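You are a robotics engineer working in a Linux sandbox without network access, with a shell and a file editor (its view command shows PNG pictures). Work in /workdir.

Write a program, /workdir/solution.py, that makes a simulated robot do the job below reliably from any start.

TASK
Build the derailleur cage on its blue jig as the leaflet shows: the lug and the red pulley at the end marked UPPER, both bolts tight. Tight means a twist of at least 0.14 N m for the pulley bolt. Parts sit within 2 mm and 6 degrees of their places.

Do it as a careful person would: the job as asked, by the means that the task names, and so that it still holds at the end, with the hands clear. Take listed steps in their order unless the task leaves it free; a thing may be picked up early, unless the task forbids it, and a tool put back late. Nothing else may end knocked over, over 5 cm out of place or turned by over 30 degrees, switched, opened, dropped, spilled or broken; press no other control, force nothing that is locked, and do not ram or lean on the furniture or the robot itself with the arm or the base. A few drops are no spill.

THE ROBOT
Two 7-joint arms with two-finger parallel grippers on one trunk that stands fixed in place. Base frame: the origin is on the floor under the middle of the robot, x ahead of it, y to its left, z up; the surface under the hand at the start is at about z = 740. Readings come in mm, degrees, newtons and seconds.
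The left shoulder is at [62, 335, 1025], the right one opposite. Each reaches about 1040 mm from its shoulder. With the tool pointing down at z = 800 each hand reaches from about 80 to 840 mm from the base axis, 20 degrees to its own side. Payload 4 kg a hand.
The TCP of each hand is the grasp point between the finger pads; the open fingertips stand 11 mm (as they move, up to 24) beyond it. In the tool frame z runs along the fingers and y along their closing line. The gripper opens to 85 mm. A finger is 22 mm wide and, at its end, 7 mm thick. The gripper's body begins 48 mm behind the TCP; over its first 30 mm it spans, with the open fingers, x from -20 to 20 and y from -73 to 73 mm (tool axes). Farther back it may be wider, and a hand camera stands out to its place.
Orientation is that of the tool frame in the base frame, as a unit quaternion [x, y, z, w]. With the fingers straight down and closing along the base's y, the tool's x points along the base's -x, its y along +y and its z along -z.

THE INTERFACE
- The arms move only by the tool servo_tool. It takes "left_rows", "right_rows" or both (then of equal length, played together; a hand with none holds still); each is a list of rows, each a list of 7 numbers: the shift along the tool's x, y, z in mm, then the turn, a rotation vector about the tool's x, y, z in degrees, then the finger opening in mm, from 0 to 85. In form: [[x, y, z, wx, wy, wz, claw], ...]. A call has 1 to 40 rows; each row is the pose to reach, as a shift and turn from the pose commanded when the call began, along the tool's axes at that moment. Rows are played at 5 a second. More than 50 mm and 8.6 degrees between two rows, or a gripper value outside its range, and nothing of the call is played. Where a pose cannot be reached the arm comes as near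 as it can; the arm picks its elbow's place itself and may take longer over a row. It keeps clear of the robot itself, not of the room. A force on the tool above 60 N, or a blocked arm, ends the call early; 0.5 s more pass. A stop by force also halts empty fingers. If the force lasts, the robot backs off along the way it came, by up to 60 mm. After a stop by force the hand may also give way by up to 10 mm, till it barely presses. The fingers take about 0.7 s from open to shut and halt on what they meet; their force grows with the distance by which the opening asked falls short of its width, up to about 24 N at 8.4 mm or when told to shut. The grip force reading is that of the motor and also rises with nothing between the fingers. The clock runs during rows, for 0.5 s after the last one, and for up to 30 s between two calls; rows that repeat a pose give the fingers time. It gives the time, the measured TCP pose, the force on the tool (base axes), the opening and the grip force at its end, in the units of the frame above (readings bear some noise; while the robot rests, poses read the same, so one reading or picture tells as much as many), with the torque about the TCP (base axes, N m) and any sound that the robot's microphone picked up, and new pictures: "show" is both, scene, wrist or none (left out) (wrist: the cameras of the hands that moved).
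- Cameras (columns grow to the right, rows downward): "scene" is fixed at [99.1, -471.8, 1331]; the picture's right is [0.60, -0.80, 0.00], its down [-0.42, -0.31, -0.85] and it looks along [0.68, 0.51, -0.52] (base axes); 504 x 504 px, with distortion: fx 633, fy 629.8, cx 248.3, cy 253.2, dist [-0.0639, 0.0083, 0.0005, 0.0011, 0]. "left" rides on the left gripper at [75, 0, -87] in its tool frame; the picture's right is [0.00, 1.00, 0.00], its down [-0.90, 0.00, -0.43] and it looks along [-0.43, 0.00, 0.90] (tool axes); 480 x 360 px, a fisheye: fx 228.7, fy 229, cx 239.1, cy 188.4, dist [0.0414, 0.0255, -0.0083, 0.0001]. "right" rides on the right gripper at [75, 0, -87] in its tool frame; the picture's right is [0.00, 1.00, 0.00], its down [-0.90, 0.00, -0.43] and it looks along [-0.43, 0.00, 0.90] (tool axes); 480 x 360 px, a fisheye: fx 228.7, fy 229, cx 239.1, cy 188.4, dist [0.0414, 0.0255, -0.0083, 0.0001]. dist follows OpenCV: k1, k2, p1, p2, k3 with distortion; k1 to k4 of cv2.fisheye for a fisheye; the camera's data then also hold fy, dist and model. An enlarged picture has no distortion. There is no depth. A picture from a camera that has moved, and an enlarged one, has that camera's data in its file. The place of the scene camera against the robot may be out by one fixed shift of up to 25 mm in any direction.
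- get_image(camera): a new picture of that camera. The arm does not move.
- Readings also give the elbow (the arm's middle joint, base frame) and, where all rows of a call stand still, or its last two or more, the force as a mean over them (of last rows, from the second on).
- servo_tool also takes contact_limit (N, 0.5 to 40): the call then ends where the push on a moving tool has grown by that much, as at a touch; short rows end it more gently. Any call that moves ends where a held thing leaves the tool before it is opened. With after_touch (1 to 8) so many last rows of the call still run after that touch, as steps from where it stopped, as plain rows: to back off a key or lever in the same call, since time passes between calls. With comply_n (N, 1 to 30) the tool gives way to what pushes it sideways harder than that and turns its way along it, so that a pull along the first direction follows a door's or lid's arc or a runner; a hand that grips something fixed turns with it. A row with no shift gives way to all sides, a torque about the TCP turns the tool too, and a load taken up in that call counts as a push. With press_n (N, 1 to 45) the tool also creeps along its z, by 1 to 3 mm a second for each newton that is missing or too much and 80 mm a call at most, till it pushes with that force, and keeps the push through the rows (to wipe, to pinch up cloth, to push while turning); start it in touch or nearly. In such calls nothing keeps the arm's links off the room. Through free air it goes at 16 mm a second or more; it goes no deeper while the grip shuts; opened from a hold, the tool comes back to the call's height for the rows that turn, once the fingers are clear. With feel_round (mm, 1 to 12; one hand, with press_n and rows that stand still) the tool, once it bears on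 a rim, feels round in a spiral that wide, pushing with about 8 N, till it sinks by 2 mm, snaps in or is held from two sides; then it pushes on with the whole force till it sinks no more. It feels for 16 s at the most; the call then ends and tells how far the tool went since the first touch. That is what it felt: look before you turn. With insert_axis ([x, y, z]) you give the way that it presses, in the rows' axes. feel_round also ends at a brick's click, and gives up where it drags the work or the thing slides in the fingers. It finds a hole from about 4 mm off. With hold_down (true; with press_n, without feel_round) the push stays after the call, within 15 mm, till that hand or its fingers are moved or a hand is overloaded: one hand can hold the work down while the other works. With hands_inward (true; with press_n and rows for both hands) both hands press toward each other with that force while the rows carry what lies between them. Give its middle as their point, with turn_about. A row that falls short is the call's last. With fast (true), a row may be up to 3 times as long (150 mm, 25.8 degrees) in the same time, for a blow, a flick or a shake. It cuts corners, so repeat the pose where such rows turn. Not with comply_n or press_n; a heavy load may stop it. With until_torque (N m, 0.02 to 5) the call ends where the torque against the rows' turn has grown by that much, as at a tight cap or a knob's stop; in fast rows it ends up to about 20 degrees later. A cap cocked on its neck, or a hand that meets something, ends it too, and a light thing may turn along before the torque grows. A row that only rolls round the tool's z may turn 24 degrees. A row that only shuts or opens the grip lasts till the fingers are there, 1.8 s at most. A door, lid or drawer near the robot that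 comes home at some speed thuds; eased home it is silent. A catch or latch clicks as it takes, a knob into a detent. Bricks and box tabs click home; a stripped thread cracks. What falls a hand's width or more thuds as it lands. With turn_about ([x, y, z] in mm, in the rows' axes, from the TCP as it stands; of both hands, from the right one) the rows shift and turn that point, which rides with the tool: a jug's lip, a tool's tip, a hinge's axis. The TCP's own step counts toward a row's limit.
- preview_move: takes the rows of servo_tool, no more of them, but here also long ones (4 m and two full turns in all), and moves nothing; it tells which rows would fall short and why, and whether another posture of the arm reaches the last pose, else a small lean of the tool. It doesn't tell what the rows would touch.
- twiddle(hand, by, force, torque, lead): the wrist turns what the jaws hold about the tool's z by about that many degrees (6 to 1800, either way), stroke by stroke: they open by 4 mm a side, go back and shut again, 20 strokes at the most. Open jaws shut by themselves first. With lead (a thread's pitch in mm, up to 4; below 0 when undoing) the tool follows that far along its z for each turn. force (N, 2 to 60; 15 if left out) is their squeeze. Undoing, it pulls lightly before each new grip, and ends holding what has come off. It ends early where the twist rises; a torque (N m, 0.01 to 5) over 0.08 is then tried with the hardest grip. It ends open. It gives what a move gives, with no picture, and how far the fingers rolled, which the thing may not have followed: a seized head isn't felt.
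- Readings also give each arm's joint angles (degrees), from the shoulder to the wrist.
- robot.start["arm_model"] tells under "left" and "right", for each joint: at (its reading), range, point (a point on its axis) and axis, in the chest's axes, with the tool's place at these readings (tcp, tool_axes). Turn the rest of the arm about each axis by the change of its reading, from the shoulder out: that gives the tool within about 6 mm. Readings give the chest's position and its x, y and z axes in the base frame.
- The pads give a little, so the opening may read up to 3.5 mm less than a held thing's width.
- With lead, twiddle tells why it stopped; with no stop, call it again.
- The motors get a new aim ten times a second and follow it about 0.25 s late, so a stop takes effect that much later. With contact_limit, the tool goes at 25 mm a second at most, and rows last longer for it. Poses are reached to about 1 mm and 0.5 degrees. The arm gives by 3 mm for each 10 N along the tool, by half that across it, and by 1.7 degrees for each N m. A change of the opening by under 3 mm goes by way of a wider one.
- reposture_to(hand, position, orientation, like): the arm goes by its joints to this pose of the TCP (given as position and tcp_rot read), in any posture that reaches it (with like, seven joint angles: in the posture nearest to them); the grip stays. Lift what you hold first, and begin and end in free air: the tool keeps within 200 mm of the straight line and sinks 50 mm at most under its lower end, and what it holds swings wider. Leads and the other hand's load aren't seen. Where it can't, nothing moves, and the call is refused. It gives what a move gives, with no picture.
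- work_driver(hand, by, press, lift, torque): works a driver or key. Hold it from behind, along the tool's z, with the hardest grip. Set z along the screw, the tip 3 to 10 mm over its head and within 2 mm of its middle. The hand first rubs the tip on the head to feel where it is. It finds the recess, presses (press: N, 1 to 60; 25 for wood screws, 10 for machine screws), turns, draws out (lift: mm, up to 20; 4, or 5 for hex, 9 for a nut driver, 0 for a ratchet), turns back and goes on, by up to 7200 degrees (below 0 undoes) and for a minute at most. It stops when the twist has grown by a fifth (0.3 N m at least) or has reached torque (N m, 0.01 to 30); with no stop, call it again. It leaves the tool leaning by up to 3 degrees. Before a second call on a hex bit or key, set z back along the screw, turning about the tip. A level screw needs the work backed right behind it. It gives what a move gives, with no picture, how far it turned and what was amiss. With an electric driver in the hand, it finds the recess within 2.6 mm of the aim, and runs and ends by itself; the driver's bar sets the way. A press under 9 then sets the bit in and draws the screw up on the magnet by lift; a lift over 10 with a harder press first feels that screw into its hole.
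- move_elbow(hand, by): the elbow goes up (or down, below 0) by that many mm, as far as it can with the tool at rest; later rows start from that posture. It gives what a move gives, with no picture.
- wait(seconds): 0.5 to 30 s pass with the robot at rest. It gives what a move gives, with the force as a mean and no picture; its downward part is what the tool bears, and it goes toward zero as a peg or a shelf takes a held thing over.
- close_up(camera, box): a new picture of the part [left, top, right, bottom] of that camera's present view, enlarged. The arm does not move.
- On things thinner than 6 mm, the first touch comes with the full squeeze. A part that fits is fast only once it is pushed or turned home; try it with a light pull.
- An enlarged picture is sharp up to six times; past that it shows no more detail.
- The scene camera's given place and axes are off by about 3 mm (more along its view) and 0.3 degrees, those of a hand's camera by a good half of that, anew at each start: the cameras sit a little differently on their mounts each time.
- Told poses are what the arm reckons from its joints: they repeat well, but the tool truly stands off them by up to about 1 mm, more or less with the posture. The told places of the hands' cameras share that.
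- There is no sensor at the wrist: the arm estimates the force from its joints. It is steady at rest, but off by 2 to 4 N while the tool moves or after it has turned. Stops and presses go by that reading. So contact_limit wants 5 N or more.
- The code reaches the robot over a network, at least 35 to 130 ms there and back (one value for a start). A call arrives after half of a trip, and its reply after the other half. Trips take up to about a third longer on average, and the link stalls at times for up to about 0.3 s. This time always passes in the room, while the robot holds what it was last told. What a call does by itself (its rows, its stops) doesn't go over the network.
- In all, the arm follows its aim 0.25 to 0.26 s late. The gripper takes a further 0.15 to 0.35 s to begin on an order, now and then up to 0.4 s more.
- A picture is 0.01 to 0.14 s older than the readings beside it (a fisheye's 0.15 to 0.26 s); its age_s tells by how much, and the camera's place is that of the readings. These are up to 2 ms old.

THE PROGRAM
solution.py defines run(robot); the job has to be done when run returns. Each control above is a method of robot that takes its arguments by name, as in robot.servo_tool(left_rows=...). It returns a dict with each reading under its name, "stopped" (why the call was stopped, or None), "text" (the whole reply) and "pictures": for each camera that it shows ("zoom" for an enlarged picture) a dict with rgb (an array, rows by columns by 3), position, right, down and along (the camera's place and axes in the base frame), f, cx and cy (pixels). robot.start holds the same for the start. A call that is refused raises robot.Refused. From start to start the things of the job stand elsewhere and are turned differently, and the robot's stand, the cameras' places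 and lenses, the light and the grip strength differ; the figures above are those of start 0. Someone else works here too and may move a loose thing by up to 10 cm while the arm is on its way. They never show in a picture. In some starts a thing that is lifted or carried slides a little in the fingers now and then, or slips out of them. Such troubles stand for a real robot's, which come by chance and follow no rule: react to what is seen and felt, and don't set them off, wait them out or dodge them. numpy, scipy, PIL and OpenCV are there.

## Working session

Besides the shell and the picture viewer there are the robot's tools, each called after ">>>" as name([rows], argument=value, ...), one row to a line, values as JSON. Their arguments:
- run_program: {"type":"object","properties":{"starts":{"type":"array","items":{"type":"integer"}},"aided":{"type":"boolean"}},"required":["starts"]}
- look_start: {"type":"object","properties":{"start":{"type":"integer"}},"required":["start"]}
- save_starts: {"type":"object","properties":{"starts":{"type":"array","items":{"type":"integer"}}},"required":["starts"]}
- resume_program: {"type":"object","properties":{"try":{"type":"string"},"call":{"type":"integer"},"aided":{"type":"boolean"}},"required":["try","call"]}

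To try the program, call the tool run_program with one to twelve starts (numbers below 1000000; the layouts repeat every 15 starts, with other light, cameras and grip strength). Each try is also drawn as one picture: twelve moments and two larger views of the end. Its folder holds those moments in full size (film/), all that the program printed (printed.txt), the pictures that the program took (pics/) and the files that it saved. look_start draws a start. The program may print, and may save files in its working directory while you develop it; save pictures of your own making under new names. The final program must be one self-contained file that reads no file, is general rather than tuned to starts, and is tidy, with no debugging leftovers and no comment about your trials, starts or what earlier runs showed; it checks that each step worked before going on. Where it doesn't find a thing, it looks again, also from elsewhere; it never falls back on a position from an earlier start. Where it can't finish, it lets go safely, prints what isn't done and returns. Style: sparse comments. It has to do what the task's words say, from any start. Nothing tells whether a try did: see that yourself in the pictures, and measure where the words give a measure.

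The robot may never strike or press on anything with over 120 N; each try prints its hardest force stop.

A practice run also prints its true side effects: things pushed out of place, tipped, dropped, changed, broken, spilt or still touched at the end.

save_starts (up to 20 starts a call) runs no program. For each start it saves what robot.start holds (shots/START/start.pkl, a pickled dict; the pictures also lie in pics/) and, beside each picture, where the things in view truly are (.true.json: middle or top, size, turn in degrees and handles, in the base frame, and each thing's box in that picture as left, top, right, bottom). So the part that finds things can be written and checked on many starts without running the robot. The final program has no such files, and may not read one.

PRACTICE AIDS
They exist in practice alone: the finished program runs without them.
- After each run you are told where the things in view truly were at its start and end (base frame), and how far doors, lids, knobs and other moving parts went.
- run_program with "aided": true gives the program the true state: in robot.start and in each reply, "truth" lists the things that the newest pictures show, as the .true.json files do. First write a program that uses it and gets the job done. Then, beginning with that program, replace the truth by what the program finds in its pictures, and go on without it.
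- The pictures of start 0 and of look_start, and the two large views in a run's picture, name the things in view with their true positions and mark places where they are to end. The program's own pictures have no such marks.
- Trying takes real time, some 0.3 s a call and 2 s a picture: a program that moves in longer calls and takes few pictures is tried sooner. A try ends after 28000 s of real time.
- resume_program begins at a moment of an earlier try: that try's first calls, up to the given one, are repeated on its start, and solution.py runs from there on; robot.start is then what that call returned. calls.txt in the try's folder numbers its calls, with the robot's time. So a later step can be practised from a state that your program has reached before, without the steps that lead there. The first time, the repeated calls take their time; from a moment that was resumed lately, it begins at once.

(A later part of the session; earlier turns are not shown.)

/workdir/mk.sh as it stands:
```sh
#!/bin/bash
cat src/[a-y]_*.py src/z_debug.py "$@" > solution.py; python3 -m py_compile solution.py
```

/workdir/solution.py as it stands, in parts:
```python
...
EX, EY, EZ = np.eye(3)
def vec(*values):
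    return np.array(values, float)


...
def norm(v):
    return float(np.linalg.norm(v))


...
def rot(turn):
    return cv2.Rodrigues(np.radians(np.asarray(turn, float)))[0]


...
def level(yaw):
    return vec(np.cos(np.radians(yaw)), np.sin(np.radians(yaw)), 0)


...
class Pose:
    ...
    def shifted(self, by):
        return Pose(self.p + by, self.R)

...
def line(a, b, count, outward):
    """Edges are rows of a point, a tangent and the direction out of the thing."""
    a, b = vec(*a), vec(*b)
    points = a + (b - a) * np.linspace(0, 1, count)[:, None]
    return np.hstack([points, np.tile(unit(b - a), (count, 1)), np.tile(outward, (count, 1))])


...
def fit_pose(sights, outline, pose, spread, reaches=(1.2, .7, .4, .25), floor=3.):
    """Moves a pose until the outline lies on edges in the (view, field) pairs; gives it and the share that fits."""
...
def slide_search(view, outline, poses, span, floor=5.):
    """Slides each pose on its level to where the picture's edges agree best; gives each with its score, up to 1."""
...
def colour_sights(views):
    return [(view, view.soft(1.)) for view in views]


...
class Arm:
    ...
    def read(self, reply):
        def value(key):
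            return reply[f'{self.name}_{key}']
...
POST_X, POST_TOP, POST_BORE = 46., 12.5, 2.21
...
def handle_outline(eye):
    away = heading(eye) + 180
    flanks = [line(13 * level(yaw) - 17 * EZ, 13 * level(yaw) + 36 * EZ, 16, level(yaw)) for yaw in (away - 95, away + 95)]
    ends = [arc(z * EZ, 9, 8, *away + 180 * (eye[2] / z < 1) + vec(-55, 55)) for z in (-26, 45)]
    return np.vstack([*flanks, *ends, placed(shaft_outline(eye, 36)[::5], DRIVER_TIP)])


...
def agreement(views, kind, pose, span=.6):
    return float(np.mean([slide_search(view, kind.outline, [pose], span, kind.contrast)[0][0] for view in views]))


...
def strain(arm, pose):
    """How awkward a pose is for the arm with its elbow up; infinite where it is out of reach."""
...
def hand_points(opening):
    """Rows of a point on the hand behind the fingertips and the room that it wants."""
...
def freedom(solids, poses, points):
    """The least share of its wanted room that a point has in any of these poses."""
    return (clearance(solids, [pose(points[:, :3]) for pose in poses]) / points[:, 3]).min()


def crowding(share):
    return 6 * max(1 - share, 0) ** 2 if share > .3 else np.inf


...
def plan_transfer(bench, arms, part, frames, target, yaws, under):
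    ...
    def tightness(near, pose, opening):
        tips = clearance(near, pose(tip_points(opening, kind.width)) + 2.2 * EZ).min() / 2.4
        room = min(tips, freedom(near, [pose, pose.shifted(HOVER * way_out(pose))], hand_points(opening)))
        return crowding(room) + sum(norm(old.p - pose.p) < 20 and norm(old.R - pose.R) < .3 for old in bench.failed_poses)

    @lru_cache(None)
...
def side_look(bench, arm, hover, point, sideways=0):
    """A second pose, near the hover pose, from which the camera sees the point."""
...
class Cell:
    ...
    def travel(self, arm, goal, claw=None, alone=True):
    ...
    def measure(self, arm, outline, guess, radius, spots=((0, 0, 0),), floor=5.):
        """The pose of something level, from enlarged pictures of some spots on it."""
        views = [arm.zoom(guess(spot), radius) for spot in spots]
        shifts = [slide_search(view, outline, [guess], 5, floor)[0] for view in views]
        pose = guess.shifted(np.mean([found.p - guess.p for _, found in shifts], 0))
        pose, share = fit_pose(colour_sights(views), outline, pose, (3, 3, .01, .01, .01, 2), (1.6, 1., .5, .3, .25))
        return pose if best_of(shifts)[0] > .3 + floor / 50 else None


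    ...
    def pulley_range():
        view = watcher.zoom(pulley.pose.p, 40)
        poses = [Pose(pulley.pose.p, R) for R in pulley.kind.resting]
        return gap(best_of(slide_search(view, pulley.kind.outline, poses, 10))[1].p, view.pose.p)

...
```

```bash
cd /workdir && sed -n 1560,1960p solution.py
```

```text
    rings = [(1, (0, 180, 60, 240, 120, 300)), (1.9, (0, 180, 30, 210, 330, 150, 60, 240, 300, 120, 90, 270))]
    return [0 * EZ] * 2 + [pitch * radius * level(yaw + turn) for radius, turns in rings for turn in turns]


def by_faces(arm, kind):
    """A leaning plate is squeezed upright and ends flat between the pads."""
    return kind is INNER and 1.6 < arm.opening < 4.5


def holds(arm, kind):
    return kind.width - 3.6 < arm.opening < kind.width + 2 or by_faces(arm, kind)


def lose(cell, kind, place, why):
    cell.bench.loose = [part for part in cell.bench.loose if part.kind is not kind]
    cell.last_seen[kind] = place
    raise Trouble(f'the {kind.name} {why}')


def check_hold(cell, arm):
    kind = arm.held.kind
    if not holds(arm, kind):
        arm.held = None
        lose(cell, kind, arm.pose.p, 'is no longer in the fingers')


def drag(cell, part):
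    """Draws a part into the open under the shut fingertips; gives where it should be then."""
    plan = plan_dragging(cell.bench, cell.arms, part)
    if plan is None:
        return part.pose.p
    arm, pose, shift = plan
    cell.travel(arm, pose.shifted(shift + HOVER * EZ), 0.)
    if arm.move(pose.shifted(shift + 5 * EZ), pose.shifted(5 * EZ), step=4, contact_limit=8):
        arm.shift(-10 * EZ, step=1.5, contact_limit=6, pressing=True)
        arm.shift(shift, step=3, press_n=6, insert_axis=(-arm.aim.R[2]).tolist())
    arm.move(pose.shifted(shift + 5 * EZ), pose.shifted(shift + HOVER * EZ), step=6)
    return part.pose.p + shift


def uncover(cell, kind, place, radius):
    """Sets aside the large loose part that is nearest to where a small one lies; tells whether there was one."""
    rooms = {part.kind: clearance(part.solids, place, radius) for part in cell.bench.loose
             if part.kind.is_large and part.kind not in cell.moved_aside}
    if kind.is_large or min(rooms.values(), default=radius) >= radius:
        return False
    set_aside(cell, min(rooms, key=rooms.get))
    return True


def make_room(cell, part):
    """Makes sure of a hemmed-in part, and moves its neighbour or the part itself; gives where it should be then."""
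    arm, place = cell.nearest_arm(part.pose.p, 40), part.pose.p
    if not cell.inspect(arm, overhead(arm, at_height(place, TABLE + 45)), part.kind, part.pose, 40, 65):
        cell.mistaken.append(part)
        if sum(gap(place, other.pose.p) < 3 for other in cell.mistaken) < 2:
            return place
    return place if uncover(cell, part.kind, place, 16.) else drag(cell, part)


def choose(cell, parts, seat):
    """The handiest of these parts, its plan, and whether that leads straight to the seat."""
    bench = cell.bench
    free = [part for part in parts if part not in bench.loose or not bench.covers(part)]
    plans = [(*plan_fitting(bench, cell.arms, part, seat), part) for part in free if seat]
    direct = any(cost < 12 for cost, _, _ in plans)
    if not direct:
        plans = [(*plan_laying(bench, cell.arms, part), part) for part in free]
    cost, plan, part = min(plans, key=lambda entry: entry[0], default=(np.inf, None, parts[0]))
    if plan is None:
        lose(cell, part.kind, make_room(cell, part), 'lay where the fingers could not take it')
    cell.plan = plan
    return part, plan, direct


def approach(cell, kind, seat):
    """Brings an open hand over a part and makes sure of how that lies."""
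    parts = cell.find(kind)
    if not parts and uncover(cell, kind, cell.last_seen.get(kind, cell.bench.parts_tray.p), 90.):
        raise Trouble(f'no {kind.name} was in sight')
    if not parts:
        raise Stuck(f'no {kind.name} was found')
    in_the_way = [part for part in parts if cell.bench.slabs[0].distance(at_height(part.pose.p, TABLE)) < 15]
    part, plan, direct = choose(cell, in_the_way or parts, seat)
    for _ in range(3):
        arm, hover = plan.arm, plan.grasp.shifted(HOVER * way_out(plan.grasp))
        pose = cell.inspect(arm, hover, kind, part.pose, plan.opening, 110 if kind is BOLT else 65 * (kind.reach > 50))
        if pose is None:
            cell.mistaken.append(part)
            lose(cell, kind, part.pose.p, 'is not where it was seen')
        part.pose = pose
        part, plan, direct = choose(cell, [part], seat)
        if plan.arm is arm and norm(plan.grasp.R - hover.R) < .45:
            return part, plan, direct
    cell.travel(plan.arm, plan.grasp.shifted(HOVER * way_out(plan.grasp)), plan.opening)
    return part, plan, direct


def pick(cell, part, plan):
    arm, kind, out = plan.arm, part.kind, way_out(plan.grasp)
    arm.move(plan.grasp.shifted(20 * out), claw=plan.opening)
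    for _ in range(2):
        if arm.move(plan.grasp, step=3, contact_limit=8):
            break
    arrived, held = (arm.pose.p - plan.grasp.p) @ out < 1.8, arm.pose.inverse() @ part.pose
    if arrived and plan.shallow:
        arm.move(plan.grasp.shifted(-4.2 * EZ), step=2, pressing=True)
        arm.grip(*kind.width + vec(4, .8, -3, -3), 0)
    elif arrived:
        arm.grip(0, 0)
    if by_faces(arm, kind):
        held = arm.pose.inverse() @ Pose(at_height(part.pose.p, part.bottom + 13), tipping(part.pose, 90) @ part.pose.R)
    if not holds(arm, kind):
        arm.grip(plan.opening, plan.opening)
    arm.shift(HOVER * (EZ if holds(arm, kind) else out), step=7)
    if not holds(arm, kind):
        raise Trouble(f'the fingers missed the {kind.name}')
    cell.bench.loose.remove(part)
    arm.held = Part(kind, Pose(held.p * (1, 0, 1), held.R))


def look_in_hand(cell, arm):
    """Measures anew how the part sits in the fingers."""
    check_hold(cell, arm)
    kind, held = arm.held.kind, arm.held.pose
    view = arm.zoom(arm.pose(held.p), kind.reach + 10)
    # Reckoned as the hand stood at the pick, where the part's height is known.
    view.hand, view.pose = cell.plan.grasp, cell.plan.grasp @ arm.lens.pose
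    pivots = (0, -15, 15, -30, 30, -50, 50) if kind in (SHIELD, BUSH) else (0,)
    found = slide_search(view, kind.outline, [view.hand @ Pose(held.p, rot(a * EY) @ held.R) for a in pivots], 6, kind.contrast)
    score, pose = best_of([(score - .08 * (a != 0), pose) for a, (score, pose) in zip(pivots, found)])
    pose = fit_part([view], kind, pose, (4, 4, .3, 2, 2, 3) if kind.is_large else (4, 4, .05, .3, .3, 3))
    score = agreement([view], kind, pose)
    if score > .35:
        arm.held.pose = view.hand.inverse() @ pose


def let_go(cell, arm):
    """Opens the fingers and draws them off the part; gives the part as it was left."""
    part, arm.held = Part(arm.held.kind, arm.load), None
    arm.grip(*[release_opening(part.kind)] * 3)
    arm.shift(HOVER * way_out(arm.aim), step=8)
    cell.last_seen[part.kind] = part.pose.p
    return part


def lay_down(cell, arm, R):
    held, spot = arm.held, cell.bench.free_spot()
    if by_faces(arm, held.kind):
        rolled = [tipping(Pose(R=R) @ held.pose, 55) @ R for R in (tool_axes(yaw, 10) for yaw in range(-90, 91, 30))]
        R = min(rolled, key=lambda R: strain(arm, Pose(spot + HOVER * EZ, R)))
    pose = Pose(spot - R @ held.pose.p, R)
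    lowest = pose(np.vstack([held.pose(held.kind.hull), tip_points(held.kind.width, 0)]))[:, 2].min()
    pose = pose.shifted((TABLE - lowest) * EZ)
    cell.travel(arm, pose.shifted(20 * EZ))
    arm.move(pose, step=3, contact_limit=8, pressing=True)
    part = let_go(cell, arm)
    cell.survey(part.pose.p, [HANDLE if part.kind is DRIVER else part.kind])


def empty_hands(cell):
    for arm in cell.arms:
        if arm.held:
            lay_down(cell, arm, tool_axes(-60 * arm.side, 50) if arm.held.kind is DRIVER else tool_axes(arm.yaw))


def set_aside(cell, kind):
    part, plan, _ = approach(cell, kind, None)
    pick(cell, part, plan)
    cell.moved_aside.add(kind)
    lay_down(cell, plan.arm, plan.drop.R)


def locate_seat(cell, arm, step, hover):
    """Looks at the pins or posts that the held part goes onto."""
    bench, rise = cell.bench, (JIG_SEAT + 1.5) * EZ
    base, posts = bench.jig.shifted(rise), dict.fromkeys([step.end] if step.end else [LOWER, UPPER])
    for lift, sideways in ((0, 65 * step.kind.is_plate), (30, 90), (60, 0)):
        cell.travel(arm, side_look(bench, arm, hover.shifted(lift * EZ), base((step.end * POST_X, 0, POST_TOP)), sideways))
        if step.kind is OUTER:
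            jig = cell.measure(arm, jig_top_outline, bench.jig, 22, [(x, 0, JIG_SEAT) for x in (0, -POST_X, POST_X)])
            if jig:
                bench.jig = jig
                bench.place_fixtures()
                return jig.shifted(rise)
            continue
        for end in posts:
            posts[end] = posts[end] or cell.measure(arm, post_mouth, Pose(base((end * POST_X, 0, POST_TOP))), 13)
        if all(posts.values()):
            yaw = base.yaw if step.end else heading(posts[UPPER].p - posts[LOWER].p)
            return Pose(np.mean([post.p for post in posts.values()], 0) - POST_TOP * EZ, rot(yaw * EZ))
    raise Trouble(f'the place for the {describe(step)} is not in sight')


def righted(arm, base):
    """The attitude of the hand in which its part is level, and a plate in line with the base."""
    part = arm.aim @ arm.held.pose
    if arm.held.kind.is_plate:
        return rot((part.yaw + wrap(base.yaw - part.yaw, 180)) * EZ) @ arm.held.pose.R.T
    return tipping(part, 0) @ arm.aim.R


def gauge(arm, over, level_of_touch):
    """Sets the held part down lightly to learn how deep it sits in the fingers; tells whether it touched."""
    spare = 6 if arm.held.kind is BOLT else 2.5
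    arm.move(over, step=5)
    arm.shift((level_of_touch - spare - 3 - arm.load.p[2]) * EZ, step=1, contact_limit=6, pressing=True)
    rise = level_of_touch - arm.load.p[2]
    if rise < spare + 1:
        arm.held.pose.p += min(rise, spare) * arm.pose.R[2]
    arm.shift(6 * EZ, step=3)
    return rise < spare + 1


def lower_onto(cell, arm, step, base):
    """Lowers the held part, trying a little to the side where it bears on a rim; tells whether it went on."""
    def at(height, offset=0):
        return Pose(base.p + height * EZ + offset - R @ arm.held.pose.p, R)
    R, kind = arm.aim.R, step.kind
    clear = max(step.rim, POST_TOP + kind.foot) + 7
    aside = step.aside * (base.R[:, 0] if kind.is_plate or kind is BOLT else R[:, 1])
    cell.travel(arm, at(clear + 3))
    for count, offset in enumerate(spiral(1.3, arm.yaw)):
        if count % 6 == 1 or count == 0:
            if count:
                arm.move(at(clear), step=4, settle=2)
            look_in_hand(cell, arm)
            R = righted(arm, base)
            if norm(R - arm.aim.R) > .3:
                raise Trouble(f'the {kind.name} has turned in the fingers')
            if step.aside and not any(gauge(arm, at(clear, way * aside), base.p[2] + step.touch) for way in (1, -1)):
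                break
        arm.move(at(step.rim + 2.5, offset), step=4, contact_limit=10)
        arm.move(at(step.release, offset), step=1.3, contact_limit=7, pressing=True)
        height = arm.load.p[2] - base.p[2]
        if height < step.rim - min(2., (step.rim - max(step.seat, step.release)) / 2):
            return True
        check_hold(cell, arm)
        arm.shift(3 * EZ, step=3)
    arm.move(at(clear), step=4)
    return False


def tamp(arm, hover, top, opening):
    """Presses a part down with a fingertip on each side of its post."""
    corner = hover((8 * np.clip(10 * -hover.R[2, 0], -1, 1), 0, tip_length(opening)))
    arm.move(hover.shifted(top + 14 * EZ - corner), claw=opening, step=5, settle=2)
    arm.move(hover.shifted(top - 3 * EZ - corner), step=2, contact_limit=10, pressing=True)
    arm.shift(18 * EZ, step=6)


def on_seat(cell, arm, hover, step, seat, slack=2.5):
    """Checks from two sides whether the step's part is on its seat, and presses it down where it hangs above it."""
    bench, kind = cell.bench, step.kind
    sought = HEAD if kind is BOLT else kind, seat, release_opening(kind)
    for tamped in (False, True):
        pose = (cell.inspect(arm, hover, *sought, 65 * kind.is_plate)
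                or cell.inspect(arm, overhead(arm, seat.p), *sought, 65))
        bench.fitted.pop(step, None)
        if pose is None or pose.p[2] < seat.p[2] - (7 if kind is BOLT else 4):
            return False
        bench.loose = [part for part in bench.loose if part.kind is not kind or gap(part.pose.p, pose.p) > 8]
        off, high, tilt = gap(pose.p, seat.p), pose.p[2] - seat.p[2], tilt_of(pose.axis)
        if off < slack and (high < 3.9 or kind is BOLT) and tilt < 12:
            bench.fitted[step] = Part(kind, Pose(seat.p, levelled(pose.R)))
            return True
        if tamped or kind is BOLT or off > 2 + tilt / 10:
            break
        tamp(arm, hover, seat.p + kind.foot * EZ, min(kind.width - 4, 11))
    bench.loose.append(Part(kind, pose))
    return False


def review(cell, steps):
    """After a mishap at the jig, looks from the top down which parts are still in their places."""
    bench, covered = cell.bench, set()
    for step in reversed(steps):
        ends = {step.end} if step.end else {UPPER, LOWER}
        if not ends & covered and (step in bench.fitted or step is steps[-1] and step.kind is not INNER):
            seat = bench.fitted[step].pose if step in bench.fitted else bench.seat(step)
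            arm = cell.nearest_arm(seat.p, 90)
            if not on_seat(cell, arm, overhead(arm, seat.p), step, seat, 6) and step is not steps[-1]:
                print(f'Setback: the {describe(step)} has come off.')
                cell.last_seen[step.kind] = seat.p
        if step in bench.fitted or step.kind.teeth:
            covered |= ends
        elif step.kind is INNER and any(part.top > TABLE + JIG_SEAT + 10 for part in cell.find(INNER)):
            set_aside(cell, INNER)


def place(cell, plan, step):
    arm = plan.arm
    for lift in (0, 15):
        base = locate_seat(cell, arm, step, plan.drop.shifted((HOVER + lift) * EZ))
        if lower_onto(cell, arm, step, base):
            seat = Pose(base.p + step.seat * EZ, let_go(cell, arm).pose.R)
            if on_seat(cell, arm, arm.aim, step, seat):
                return
            break
    raise Trouble(f'the {describe(step)} did not reach its seat')


def transfer(cell, step):
    rise = max(step.release - step.seat, 0) + (1.5 if step.kind is BOLT else .5)
    part, plan, direct = approach(cell, step.kind, cell.bench.seat(step).shifted(rise * EZ))
    pick(cell, part, plan)
    if direct and not by_faces(plan.arm, part.kind):
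        place(cell, plan, step)
    else:
        lay_down(cell, plan.arm, plan.drop.R)


def fit(cell, last):
    """Fits whatever is missing of the steps up to this one."""
    bench, steps, doubted = cell.bench, STEPS[:STEPS.index(last) + 1], []
    for _ in range(20):
        step = next((step for step in steps if step not in bench.fitted), None)
        if step is None:
            return
        try:
            empty_hands(cell)
            if doubted:
                review(cell, doubted)
                doubted = []
            else:
                transfer(cell, step)
        except Trouble as trouble:
            print(f'Setback: {trouble}.')
            if cell.plan:
                bench.failed_poses.append(cell.plan.drop if cell.plan.arm.held else cell.plan.grasp)
            if not doubted and any(gap(arm.pose.p, bench.jig.p) < 130 for arm in cell.arms):
                doubted = [*(done for done in steps if done in bench.fitted), step]
    raise Trouble(f'the {describe(last)} is not fitted yet')
# ---------------------------------------------------------------- screwing the bolts in

PITCH, HEAD_HOME = .8, JIG_SEAT + 17.3
TURN_STEP, EASE, TIGHT = 5., 14., .14
WAITING, SIGHTING = vec(-17, 0, 24), vec(-17, 0, 13)


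def finger_stroke(arm, head, yaw):
    """Turns the head clockwise by two thirds of a turn, and comes back with open fingers."""
    rows = [(turn, 0, 16) for turn in range(24, 121, 24)] + [(120, 0, 0)] * 2
    rows += [(turn, .8, 0) for turn in range(120, -121, -24)] + [(-120, .8, 16)] * 2
    rows += [(turn, 0, 16) for turn in range(-120, 1, 24)]
    grasp = head + (tip_length(BOLT.width) - 1) * EZ
    arm.move(Pose(grasp, tool_axes(yaw)), claw=16, step=4, contact_limit=10)
    poses = [Pose(arm.aim.p - sink * EZ, arm.aim.R @ rot(-.998 * turn * EZ)) for turn, sink, _ in rows]
    reply = arm.play(poses, [claw for _, _, claw in rows])
    if reply['stopped']:
        arm.grip(16, 16)
        if 'left the tool' not in reply['text']:
            raise Trouble('the fingers met something while turning the bolt')


def run_in(cell, end):
    """Spins a bolt down with the fingers until its head is seen to be on the plate."""
    bolt, home = cell.bench.seated(BOLT, end), TABLE + HEAD_HOME
    arm = cell.nearest_arm(bolt.pose.p, 8)
    hover = overhead(arm, bolt.pose.p)
    for attempt in range(5):
        try:
            head = cell.inspect(arm, hover, HEAD, bolt.pose, 16, 65 * (attempt > 1))
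            if head is None or gap(head.p, bolt.pose.p) > 5:
                raise Trouble('the head of the bolt is not in sight')
            if attempt and head.p[2] < home + 2.3:
                bolt.pose.p[2] = home
                return
            for stroke in range(11):
                sunk = min(stroke * PITCH * 2 / 3, bolt.pose.p[2] - home)
                finger_stroke(arm, at_height(head.p, bolt.pose.p[2] - sunk), hover.yaw)
        except Trouble as trouble:
            print(f'Setback: {trouble}.')
        arm.move(hover, step=8)
    raise Stuck('a bolt does not run into its thread')


def driver_grip(lean):
    """The driver's pose in the hand."""
    R = tool_axes(0, lean).T
    return Pose(5 * EZ - HANDLE_GRIP * R[:, 2], R)


def hand_for(held, tip, yaw):
    """The pose of the hand that stands the driver upright on this point."""
    R = tool_axes(yaw, heading((-held.axis[2], held.axis[0])))
    return Pose(tip - R @ held.p, R)


def sweep(bench, arm, held, tip, lift):
    """The longest run of yaws, clockwise, at which the hand can hold the driver on this point."""
    solids, runs = bench.fixed, [[]]
    for yaw in heading(tip - arm.shoulder) - np.arange(-65, 66, TURN_STEP):
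        pose = hand_for(held, tip, yaw)
        if strain(arm, pose) + strain(arm, pose.shifted(lift * EZ)) < np.inf and freedom(solids, [pose], hand_points(45)) > 1:
            runs[-1].append(yaw)
        else:
            runs.append([])
    return max(runs, key=len)
```

```bash
cd /workdir && sed -n 1960,2300p solution.py
```

```text
def leave_driver(cell, arm, mouth):
    cell.bench.driver, arm.held = Part(DRIVER, Pose(mouth - TUBE_DEPTH * EZ)).solids, None
    arm.grip(32, 46)
    arm.move(*(within_reach(arm, arm.aim.shifted(rise * EZ)) for rise in (55, 95)), step=12)


def draw_driver(cell, arm):
    """Lifts the driver, and feels sideways whether it has come clear of its holder."""
    grasp = arm.aim
    arm.move(*(within_reach(arm, grasp.shifted((TUBE_DEPTH + rise) * EZ)) for rise in (15, 24)), step=6)
    check_hold(cell, arm)
    top = arm.aim
    aside = min((top.shifted(way * top.R[:, 1]) for way in (-28, 28)), key=lambda pose: gap(pose.p, arm.shoulder))
    if not arm.move(within_reach(arm, aside), step=4, contact_limit=8):
        arm.move(top, step=4)
        check_hold(cell, arm)
        arm.move(grasp, step=4, contact_limit=10, pressing=True)
        leave_driver(cell, arm, cell.bench.tube_mouth)
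        raise Trouble('the driver did not come clear of its holder')


def take_driver(cell):
    """Draws the driver with the arm and the lean that can turn it furthest; None where the holder is empty."""
    bench, mouth = cell.bench, cell.bench.tube_mouth
    options = []
    for arm, lean in product(cell.arms, range(8, 37, 4)):
        held = driver_grip(lean)
        yaws = sweep(bench, arm, held, mouth - TUBE_DEPTH * EZ, TUBE_DEPTH + 15)
        steps = min(len(sweep(bench, arm, held, bench.seated(BOLT, end).pose.p, 18)) for end in (UPPER, LOWER))
        if yaws:
            merit = min(steps, 23) + min(len(yaws), 13) - lean / 10 - gap(arm.shoulder, mouth) / 50
            options.append((merit, arm, held, yaws[len(yaws) // 4:][:7]))
    if not options:
        raise Stuck('the driver is out of reach')
    _, arm, held, yaws = best_of(options)
    over = within_reach(arm, hand_for(held, mouth + 40 * EZ, yaws[0]))
    cell.travel(arm, over, 46)
    arrived = arm.move(hand_for(held, mouth - TUBE_DEPTH * EZ, yaws[0]), step=8, contact_limit=12)
    if arrived:
        arm.grip(0, 0)
        bench.driver = []
    if not holds(arm, DRIVER):
        arm.grip(46, 46)
        arm.move(over, step=10)
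        if arrived:
            return None
        raise Trouble('the fingers did not get round the driver')
    arm.held, cell.stowing_yaw = Part(DRIVER, held), yaws[-1]
    draw_driver(cell, arm)
    return arm


def pick_up_driver(cell):
    """Takes the driver from where it has fallen, in a grip that can stand it in its holder."""
    seat = Pose(cell.bench.tube_mouth + (HANDLE_GRIP - TUBE_DEPTH) * EZ)
    cell.last_seen[HANDLE] = cell.last_seen.get(DRIVER, seat.p)
    for _ in range(3):
        part, plan, direct = approach(cell, HANDLE, seat)
        pick(cell, part, plan)
        if direct:
            plan.arm.held, cell.stowing_yaw = Part(DRIVER, plan.arm.held.pose @ DRIVER_TIP), Arm.yaw_of(plan.drop.R)
            return plan.arm
        lay_down(cell, plan.arm, plan.drop.R)
    raise Trouble('the driver lies awkwardly')


def arm_with_driver(cell):
    for arm in cell.arms:
        if arm.held and arm.held.kind is DRIVER:
            return arm
    empty_hands(cell)
    return take_driver(cell) or pick_up_driver(cell)


def watch(cell, watcher, outline, top):
    """Brings the free hand's camera to bear on a round opening, and measures where that is."""
    R = tool_axes(-15 * watcher.side, 20)
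    for x, y, z in ((0, 195, 185), (-45, 195, 165), (35, 200, 210), (0, 260, 200)):
        stand = Pose(top + (x, y * watcher.side, z) - R @ CAMERA_MOUNT.p, R)
        stand = stand.shifted((55 - clearance(cell.bench.neighbours, stand.p, 55.)) * EZ)
        with suppress(Trouble):
            cell.travel(watcher, within_reach(watcher, stand), 0., alone=False)
            opening = cell.measure(watcher, outline, Pose(top), 20, floor=2.)
            if opening:
                return opening.p
    raise Trouble('the place for the tip of the driver is not in sight')


def find_bit(view, guess, pivot):
    """The driver's pose, with its tip on the level of the guess at the end of the longest dark bar; or None."""
    across, rgb = level(heading(guess.p - view.pose.p) + 90), smooth(view.rgb, 1.2)
    light = np.log(np.maximum(rgb[..., 2], rgb[..., 0] - rgb[..., 1]) + 8)
    depths, offsets, bars = np.arange(20, 125, .8), np.arange(-22, 22, .25), []
    black = np.percentile(light, 1)
    for tilt in np.arange(-22, 22, .5):
        R = rot(tilt * pivot) @ guess.R
        pixels = view.project(guess(HANDLE_GRIP * EZ) - depths[:, None, None] * R[:, 2] + offsets[:, None] * across)
        strip = sample(light, pixels)
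        core, mean = cv2.dilate(strip, np.ones((1, 15), np.uint8)), cv2.blur(strip, (13, 1))
        flanks = sum(np.clip(np.roll(strip, side, 1) - core, 0, .5) for side in (-11, 11))
        breaks = np.clip(mean - black - .5, 0, 1) + 5 * np.maximum(mean - np.roll(mean, 2, 0) - .25, 0)
        lengths = ((flanks - .15 - breaks) * view.inside(pixels)).cumsum(0)
        bars.append((lengths.max(), Pose(view.on_plane(pixels.reshape(-1, 2)[lengths.argmax()], guess.p[2]), R)))
    length, pose = best_of(bars)
    pose, share = fit_pose([(view, -rgb.mean(2))], bit_outline, pose, (5, 5, .01, .01, .01, .01), (1.6, 1, .5, .3), 2)
    return pose if length > 12 and share > .4 else None


def sight_bit(arm, watcher, opening, yaw, height_known=True):
    """Holds the tip beside an opening and corrects how the driver sits in the hand from the other hand's picture.

    The driver tilts and slides across the fingers' closing line, which shows only to a camera looking along that."""
    for _ in range(3):
        hover_bit(arm, opening + (SIGHTING if height_known else WAITING), yaw)
        guess, pivot = arm.load, arm.pose.R[:, 1]
        view = watcher.zoom(guess.p, 20)
        ahead = level(heading(guess.p - view.pose.p))
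        side_on = abs(pivot @ ahead) > .65
        pose = find_bit(view, guess, pivot if side_on else ahead) or guess
        if side_on and not height_known:
            ray, sideways = pose.p - view.pose.p, pivot @ (pose.p - guess.p)
            pose = pose.shifted(-ray * (sideways - np.clip(sideways, -1.5, 1.5)) / (pivot @ ray))
        arm.held.pose = arm.pose.inverse() @ Pose(pose.p, pose.R if side_on else guess.R)
        if norm(pose.p - guess.p) < 6:
            return


def hover_bit(arm, point, yaw):
    """Brings the tip to a point, upward first."""
    rise = max(point[2] - arm.aim(arm.held.pose.p)[2], 0)
    arm.move(arm.aim.shifted(rise * EZ), hand_for(arm.held.pose, point, yaw), step=4, settle=2)


def probe(arm, spot, yaw, above=3.):
    """Lowers the tip onto a spot; gives how far below that it comes to rest."""
    hover_bit(arm, spot + above * EZ, yaw)
    arm.shift(-(above + 14) * EZ, step=1, contact_limit=7, pressing=True)
    return spot[2] - arm.load.p[2]


def gauge_bit(arm, watcher, opening, yaw, surround):
    """Finds the height of the tip by a touch on the surface beside an opening."""
    sight_bit(arm, watcher, opening, yaw, height_known=False)
    for offset in ((-7.8, 0, 0), (-6, 8, 0), (-6, -8, 0)):
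        depth = probe(arm, at_height(opening + offset, surround), yaw, 12)
        if depth < 12.5:
            arm.held.pose.p += depth * arm.pose.R[2]
            return
    hover_bit(arm, opening + WAITING, yaw)
    raise Trouble('the tip of the driver touches nothing')


def set_bit(arm, watcher, socket, yaw):
    """Feels for the place where the bit sinks below the rim of the head; gives the height of that rim, or None."""
    sight_bit(arm, watcher, socket, yaw)
    rise, ray = -probe(arm, socket - 2.8 * EX, yaw, 6), watcher.pose(watcher.lens.pose.p) - socket
    socket = socket + ray * max(rise, -.8) / ray[2]
    if -2 < rise < 4 and any(.6 < probe(arm, socket + offset, yaw) < 4.7 for offset in spiral(.8, heading(ray))[1:]):
        return socket[2]
    return None


def is_tight(twists):
    """The readings scatter, so few of them have to be well over the mark."""
    return any(np.mean(twists[-n:]) > TIGHT + max(.5 / n ** .5 - .08, .02) for n in range(3, len(twists) + 1))


def twist_home(arm, rim, yaws, twists):
    """Turns clockwise until the bolt is tight or the hand can turn no further.

    Once the bit is in, it eases off after each step, and the difference between the two readings goes into twists."""
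    def torque_at(yaw):
        spot = at_height((socket + arm.load.p) / 2, max(arm.load.p[2] - 5, rim - 8.5))
        arm.move(hand_for(arm.held.pose, spot, yaw), pressing=True, settle=1)
        return arm.torque[2]

    socket, yaw, engaged_at, step = arm.aim(arm.held.pose.p), yaws[0], yaws[0] - 55, TURN_STEP
    while yaw > yaws[-1] and not is_tight(twists):
        if arm.load.p[2] < rim - 2:
            engaged_at = max(engaged_at, yaw)
        yaw -= step
        loaded = torque_at(yaw)
        if yaw + EASE < engaged_at:
            twists.append(loaded - torque_at(yaw + EASE))
            step = 2 if np.mean(twists[-2:]) > TIGHT else TURN_STEP
    torque_at(yaw + .7 * EASE)


def draw_bit(arm, watcher, pulley):
    """Draws the bit out with a waggle, and makes sure that the cage stays on the jig."""
    def pulley_range():
        view = watcher.zoom(pulley.pose.p, 40)
        poses = [Pose(pulley.pose.p, R) for R in pulley.kind.resting]
        return gap(best_of(slide_search(view, pulley.kind.outline, poses, 10))[1].p, view.pose.p)

    def is_free_at(rise):
        for _ in range(3):
            if arm.load.p[2] < bottom[2] + rise - .8:
                arm.shift((bottom[2] + rise - arm.load.p[2]) * EZ, step=1.5, settle=1)
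        lifted = pulley_range() - at_rest
        return lifted < 2

    bottom, yaw, at_rest = arm.load.p, arm.yaw, pulley_range()
    for swing in (4, 7, 10, 7, 10, 13):
        poses = [hand_for(arm.held.pose, bottom + rise * EZ + (.5 + swing / 15) * level(70 * k) * (rise < 5),
                          yaw + swing * level(90 * k)[1]) for k, rise in enumerate(np.linspace(-1, 5.5, 13))]
        arm.move(*poses, settle=1, pressing=True)
        if is_free_at(5.5) and is_free_at(8.5):
            return
        arm.shift((bottom[2] - 1 - arm.load.p[2]) * EZ, step=1, contact_limit=9, pressing=True)
    raise Stuck('the bit is jammed in a bolt')


def tighten(cell, end):
    """One hand works the driver while the camera of the other watches its tip."""
    top = cell.bench.seated(BOLT, end).pose.p + 3 * EZ
    pulley, twists = cell.bench.seated(RED if end == UPPER else PURPLE, end), []
    for _ in range(8):
        arm = arm_with_driver(cell)
        watcher, held = cell.other(arm), arm.held.pose
        yaws = sweep(cell.bench, arm, held, top, 15)
        if len(yaws) < 14 or gap(held.local(5 * EZ), (0, 0)) > 7 or tilt_of(-held.axis) > 46:
            return_driver(cell)
            continue
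        side_on = min(yaws, key=abs)
        cell.travel(arm, hand_for(held, top + WAITING, side_on), alone=gap(arm.load.p, top) > 40)
        socket = watch(cell, watcher, head_face, top)
        pulley.pose.p[:2] = socket[:2]
        gauge_bit(arm, watcher, socket, side_on, TABLE + HEAD_HOME - 3)
        check_hold(cell, arm)
        rim = set_bit(arm, watcher, socket, yaws[0])
        if rim:
            twist_home(arm, rim, yaws, twists)
            draw_bit(arm, watcher, pulley)
        sight_bit(arm, watcher, socket, side_on, height_known=False)
        if is_tight(twists):
            return
    raise Trouble('a bolt does not come tight')


def enter_tube(cell, arm, yaw):
    """Brings the bit into the mouth of its holder; gives where that is."""
    watcher, mouth = cell.other(arm), cell.bench.tube_mouth
    cell.travel(arm, hand_for(arm.held.pose, mouth + WAITING, yaw))
    with suppress(Trouble):
        mouth = watch(cell, watcher, tube_outline, mouth)
    check_hold(cell, arm)
    gauge_bit(arm, watcher, mouth, yaw, mouth[2])
    sight_bit(arm, watcher, mouth, yaw)
    for offset in spiral(2.2, yaw)[1:]:
        check_hold(cell, arm)
        if probe(arm, mouth + offset, yaw) > 8:
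            return mouth + offset
    hover_bit(arm, mouth + WAITING, yaw)
    raise Trouble('the driver does not go into its holder')


def return_driver(cell):
    arm, bench = arm_with_driver(cell), cell.bench
    yaws = sweep(bench, arm, arm.held.pose, bench.tube_mouth - TUBE_DEPTH * EZ, TUBE_DEPTH + 15)
    yaw = min(yaws, key=lambda yaw: abs(yaw - cell.stowing_yaw), default=cell.stowing_yaw)
    mouth = enter_tube(cell, arm, yaw)
    for offset in spiral(2, yaw)[1:6]:
        if arm.load.p[2] > mouth[2] - 35:
            arm.move(hand_for(arm.held.pose, at_height(mouth + offset, arm.load.p[2] + 1), yaw), pressing=True)
            arm.shift((mouth[2] - TUBE_DEPTH - arm.load.p[2]) * EZ, step=3, contact_limit=12, pressing=True)
    if arm.load.p[2] > mouth[2] - 16:
        arm.shift(32 * EZ, step=4)
        raise Trouble('the driver jams in its holder')
    leave_driver(cell, arm, mouth)


# ---------------------------------------------------------------- the job

def square_up(cell):
    """Checks that the cage lies on the jig; a light pinch straightens it where it has turned on its pins."""
    bench, plate = cell.bench, cell.bench.seated(INNER, 0)
    seat = Pose(plate.pose.p, bench.jig.R)
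    plan = choose(cell, [plate], seat)[1]
    arm, hover = plan.arm, plan.drop.shifted(HOVER * EZ)
    for attempt in range(3):
        pose = cell.inspect(arm, hover, INNER, seat, 30, 65)
        if pose is None or norm(pose.p - seat.p) > 3.5 or tilt_of(pose.axis) > 6:
            raise Trouble('the cage is not seen to lie on its jig')
        if abs(wrap(pose.yaw - seat.yaw, 180)) < 1.2 + attempt / 2:
            return
        if arm.move(plan.drop.shifted(at_height(pose.p - seat.p, 0)), step=3, contact_limit=8):
            arm.grip(15, 15, 30, 30)
        arm.move(hover, step=8)
    raise Trouble('the cage lies askew on its jig')


def clear_hands(cell):
    if any(arm.held and arm.held.kind is DRIVER for arm in cell.arms):
        with suppress(Trouble):
            return_driver(cell)
    empty_hands(cell)
    for arm in sorted(cell.arms, key=lambda arm: -arm.aim.p[2]):
        cell.park(arm)


def jobs():
    yield 'finding the jig', Cell.find_bench
    yield 'finding the parts', Cell.take_stock
    for step in STEPS:
        yield f'fitting the {describe(step)}', fit, step
        if step.kind is BOLT:
            yield f'screwing in the {describe(step)}', run_in, step.end
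    for step in STEPS[:-3:-1]:
        yield f'tightening the {describe(step)}', tighten, step.end
    yield 'putting the driver back', return_driver
    yield 'checking the cage', square_up


def succeeds(robot, action, *arguments):
    for _ in range(3):
        try:
            action(*arguments)
            return True
        except (Trouble, robot.Refused) as trouble:
            print(f'Setback: {trouble}.')
        except Stuck as stuck:
            print(f'Giving up: {stuck}.')
            break
    return False


def run(robot):
    cell, waiting = Cell(robot), list(jobs())
    while waiting:
        name, action, *arguments = waiting[0]
        if not succeeds(robot, action, cell, *arguments):
            break
        del waiting[0]
    undone = [name for name, *_ in waiting]
    if not succeeds(robot, clear_hands, cell):
        undone.append('drawing the hands back')
    print('Not done: ' + '; '.join(undone) + '.' if undone else 'The cage is built and both bolts are tight.')
```

```bash
cd /workdir && cp -r src src_055 && cat > final.py <<'EOF'
import glob,re
parts=[]
for f in sorted(glob.glob('src/[a-y]_*.py')):
    t=''.join(l for l in open(f) if not l.rstrip().endswith('#D'))
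    parts.append(t.strip('\n'))
s='\n\n\n'.join(parts)+'\n'
def sub(a,b):
    global s
    assert s.count(a)==1,(s.count(a),a)
    s=s.replace(a,b)
sub("""    flanks = [line(13 * level(yaw) - 17 * EZ, 13 * level(yaw) + 36 * EZ, 16, level(yaw)) for yaw in (away - 95, away + 95)]
""","""    flanks = [line(13 * out - 17 * EZ, 13 * out + 36 * EZ, 16, out) for out in (level(away - 95), level(away + 95))]
""")
sub("""        return crowding(room) + sum(norm(old.p - pose.p) < 20 and norm(old.R - pose.R) < .3 for old in bench.failed_poses)
""","""        failures = sum(norm(old.p - pose.p) < 20 and norm(old.R - pose.R) < .3 for old in bench.failed_poses)
        return crowding(room) + failures
""")
sub("""    found = slide_search(view, kind.outline, [view.hand @ Pose(held.p, rot(a * EY) @ held.R) for a in pivots], 6, kind.contrast)
""","""    poses = [view.hand @ Pose(held.p, rot(a * EY) @ held.R) for a in pivots]
    found = slide_search(view, kind.outline, poses, 6, kind.contrast)
""")
sub("""        cell.travel(arm, side_look(bench, arm, hover.shifted(lift * EZ), base((step.end * POST_X, 0, POST_TOP)), sideways))
""","""        cell.travel(arm, side_look(bench, arm, hover.shifted(lift * EZ), top, sideways))
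""")
sub("""    for lift, sideways in ((0, 65 * step.kind.is_plate), (30, 90), (60, 0)):
""","""    top = base((step.end * POST_X, 0, POST_TOP))
    for lift, sideways in ((0, 65 * step.kind.is_plate), (30, 90), (60, 0)):
""")
sub("""        if strain(arm, pose) + strain(arm, pose.shifted(lift * EZ)) < np.inf and freedom(solids, [pose], hand_points(45)) > 1:
""","""        reached = strain(arm, pose) + strain(arm, pose.shifted(lift * EZ)) < np.inf
        if reached and freedom(solids, [pose], hand_points(45)) > 1:
""")
sub("""        pose, share = fit_pose(colour_sights(views), outline, pose, (3, 3, .01, .01, .01, 2), (1.6, 1., .5, .3, .25))
""","""        pose = fit_pose(colour_sights(views), outline, pose, (3, 3, .01, .01, .01, 2), (1.6, 1., .5, .3, .25))[0]
""")
sub("""    score = agreement([view], kind, pose)
    if score > .35:
""","""    if agreement([view], kind, pose) > .35:
""")
sub("""        lifted = pulley_range() - at_rest
        return lifted < 2
""","""        return pulley_range() - at_rest < 2
""")
open('solution.py','w').write(s)
EOF
python final.py && python -m py_compile solution.py && awk 'length>120{print FILENAME": "FNR}' solution.py; cat > chk.py <<'EOF'
import ast,builtins,re,symtable
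src=open('solution.py').read()
tree=ast.parse(src)
top=set()
for n in tree.body:
    if isinstance(n,(ast.FunctionDef,ast.ClassDef)): top.add(n.name)
    elif isinstance(n,(ast.Import,ast.ImportFrom)):
        for a in n.names: top.add(a.asname or a.name)
    else:
        for m in ast.walk(n):
            if isinstance(m,ast.Name) and isinstance(m.ctx,ast.Store): top.add(m.id)
for name in sorted(top):
    if len(re.findall(r'\b'+name+r'\b',src))<2: print('unused top',name)
def walk(t):
    for s in t.get_symbols():
        if s.is_global() and s.is_referenced() and s.get_name() not in top and not hasattr(builtins,s.get_name()): print('undefined',t.get_name(),s.get_name())
    for c in t.get_children(): walk(c)
walk(symtable.symtable(src,'s','exec'))
for f in ast.walk(tree):
    if isinstance(f,ast.FunctionDef):
        st={m.id for m in ast.walk(f) if isinstance(m,ast.Name) and isinstance(m.ctx,ast.Store)}|{a.arg for a in f.args.args}
        ld={m.id for m in ast.walk(f) if isinstance(m,ast.Name) and isinstance(m.ctx,ast.Load)}
        u=st-ld-{'_','self'}
        if u: print('unused local',f.name,u)
        if len(re.findall(r'\b'+f.name+r'\b',src))<2 and not f.name.startswith('__'): print('unused def',f.name)
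at_st={m.attr for m in ast.walk(tree) if isinstance(m,ast.Attribute) and isinstance(m.ctx,ast.Store)}
at_ld={m.attr for m in ast.walk(tree) if isinstance(m,ast.Attribute) and isinstance(m.ctx,ast.Load)}
print('attrs unused',at_st-at_ld)
EOF
python chk.py; grep -n '#D$' src/[a-y]_*.py | grep -vE '^\S+\s*(note|keep|judge)\(' | head -20; cat src/z_debug.py | head -80
```

```text
undefined top self
unused local head_face {'eye'}
unused local tube_outline {'eye'}
unused local post_mouth {'eye'}
attrs unused {'elbow', 'force'}
src/k_bolts.py:210:    judge_bolts(arm, spot)  #D
src/k_bolts.py:248:        judge_bolts(arm, at_height(socket, rim), round(yaw), arm.torque[2])  #D
src/k_bolts.py:285:            judge_bolts(arm, bottom)  #D
src/l_main.py:58:    robot = Counted(robot)  #D
src/l_main.py:70:    quiet()  #D
import pickle as _pk, time as _time
np.set_printoptions(precision=2, suppress=True, linewidth=200)
_N = [0]; _ELB = [380]; _LOG = []
def note(*a):
    print(f'[{_N[0]}]', *[round(x, 2) if isinstance(x, float) else x for x in a], flush=True)
def keep(tag, **data):
    with open('keep.pkl', 'ab') as f: _pk.dump((_N[0], tag, _plain(data)), f)
def _plain(x):
    if isinstance(x, Pose): return ('Pose', x.p, x.R)
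    if isinstance(x, View): return ('View', {k: _plain(v) for k, v in x.__dict__.items() if not k.startswith('_')})
    if isinstance(x, dict): return {k: _plain(v) for k, v in x.items()}
    if isinstance(x, list): return [_plain(v) for v in x]
    return x
def _filled(r):
    st = dict(r.start); st['pictures'] = dict(st.get('pictures') or {})
    for c in ('left', 'right', 'scene'):
        if c not in st['pictures']: st['pictures'][c] = r.get_image(camera=c)['pictures'][c]; _N[0] += 1
    return st
class Counted:
    def __init__(s, r):
        _ROBOT.append(s); s._r = r; s.start = _filled(r); s.Refused = r.Refused; s.truth = r.start.get('truth')
    def __getattr__(s, n):
        f = getattr(s._r, n)
        def call(**k):
            _N[0] += 1
            r = f(**k)
            if 'left_elbow' in r and r['left_elbow'][1] > _ELB[0] + 15: _ELB[0] = r['left_elbow'][1]; note('elbow', r['left_elbow'], r['left_position'])
            if r.get('truth'): s.truth = r['truth']
            extra = [l for l in r['text'].split('\n') if not l.startswith(('time_s', 'left_', 'right_', 'chest', 'left joints', 'right joints')) and 'of its own' not in l and l.strip()]
            if extra and n not in ('preview_move', 'get_image'): note('  ' + n, ' | '.join(extra).replace('the force on the tool changed by as much as was asked; the commanded pose now lies on the row\'s line, as far along as the tool got', 'touch'))
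            return r
        return call
def quiet(): print('.'+' '*2600+'.')

_ROBOT = []
_NM = {'dust shield': 'dust shield', 'pulley bush': 'bush', 'pulley bolt': 'bolt', 'upper pulley': 'red pulley', 'lower pulley': 'purple pulley', 'outer cage plate': 'outer plate', 'inner cage plate': 'inner plate', 'hex driver': 'driver'}
def judge(tag, part):
    T = [t for t in (_ROBOT[0].truth or []) if _NM.get(t['name']) == part.kind.name] if _ROBOT else []
    c = part.pose({'bolt': (0, 0, -4.5), 'outer plate': (4.4, -3, 5.5), 'driver': (0, 0, -22.3)}.get(part.kind.name, (0, 0, 0)))
    if not T: return note('  ' + tag, part.kind.name, part.pose.p, round(tilt_of(part.pose.axis))) if tag == 'found' else None
    t = min(T, key=lambda t: norm(c - t['centre']))
    note('  T', tag, part.kind.name, t['centre'], 'err', np.round(c - t['centre'], 1), 'tilt', round(tilt_of(part.pose.axis)), t['tilt'], 'yaw', round(part.pose.yaw), t['yaw'])
def _yl(P): return round(Arm.yaw_of(P.R)), round(float(np.degrees(np.arcsin(P.R[2, 0]))))
def show_plan(plan, part): return f'{plan.arm.name} pick{_yl(plan.grasp)} drop{_yl(plan.drop)} local{np.round(plan.grasp.local(part.pose.p) - (0, 0, tip_length(part.kind.width)), 1)} open {plan.opening} {plan.shallow}'
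def judge_bolts(arm, socket, *a):
    r = _ROBOT[0]; o = []
    if r.truth and not a:
        r.get_image(camera='left' if arm.name == 'right' else 'right')
        o = [(t['name'][:3], int(t['yaw']), t['tilt'], int(t['foot_top_z'][0])) for t in r.truth if t['name'] in ('outer cage plate', 'hex driver') or t['name'] == 'pulley bolt' and gap(t['centre'], socket) < 9]
    note('  turn', *a, np.round(arm.pose(arm.held.pose.p) - socket, 1), arm.force, *o)
```

```bash
cd /workdir && python - <<'EOF'
s=open('final.py').read()
s=s.replace("open('solution.py','w')","""sub(\"\"\"        self.force, self.torque = vec(*value('contact_force')), vec(*value('ft_torque'))
        self.opening, self.elbow, self.joints = value('opening'), vec(*value('elbow')), vec(*value('joint angles'))
\"\"\",\"\"\"        self.opening, self.torque = value('opening'), vec(*value('ft_torque'))
        self.joints = vec(*value('joint angles'))
\"\"\")
open('solution.py','w')""")
open('final.py','w').write(s)
EOF
python final.py && python -m py_compile solution.py && python chk.py; grep -nE '\.force|\.elbow' solution.py; python -c "import solution; print('ok')"; cp solution.py final_055.py
```

```text
undefined top self
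unused local head_face {'eye'}
unused local tube_outline {'eye'}
unused local post_mouth {'eye'}
attrs unused set()
ok
```

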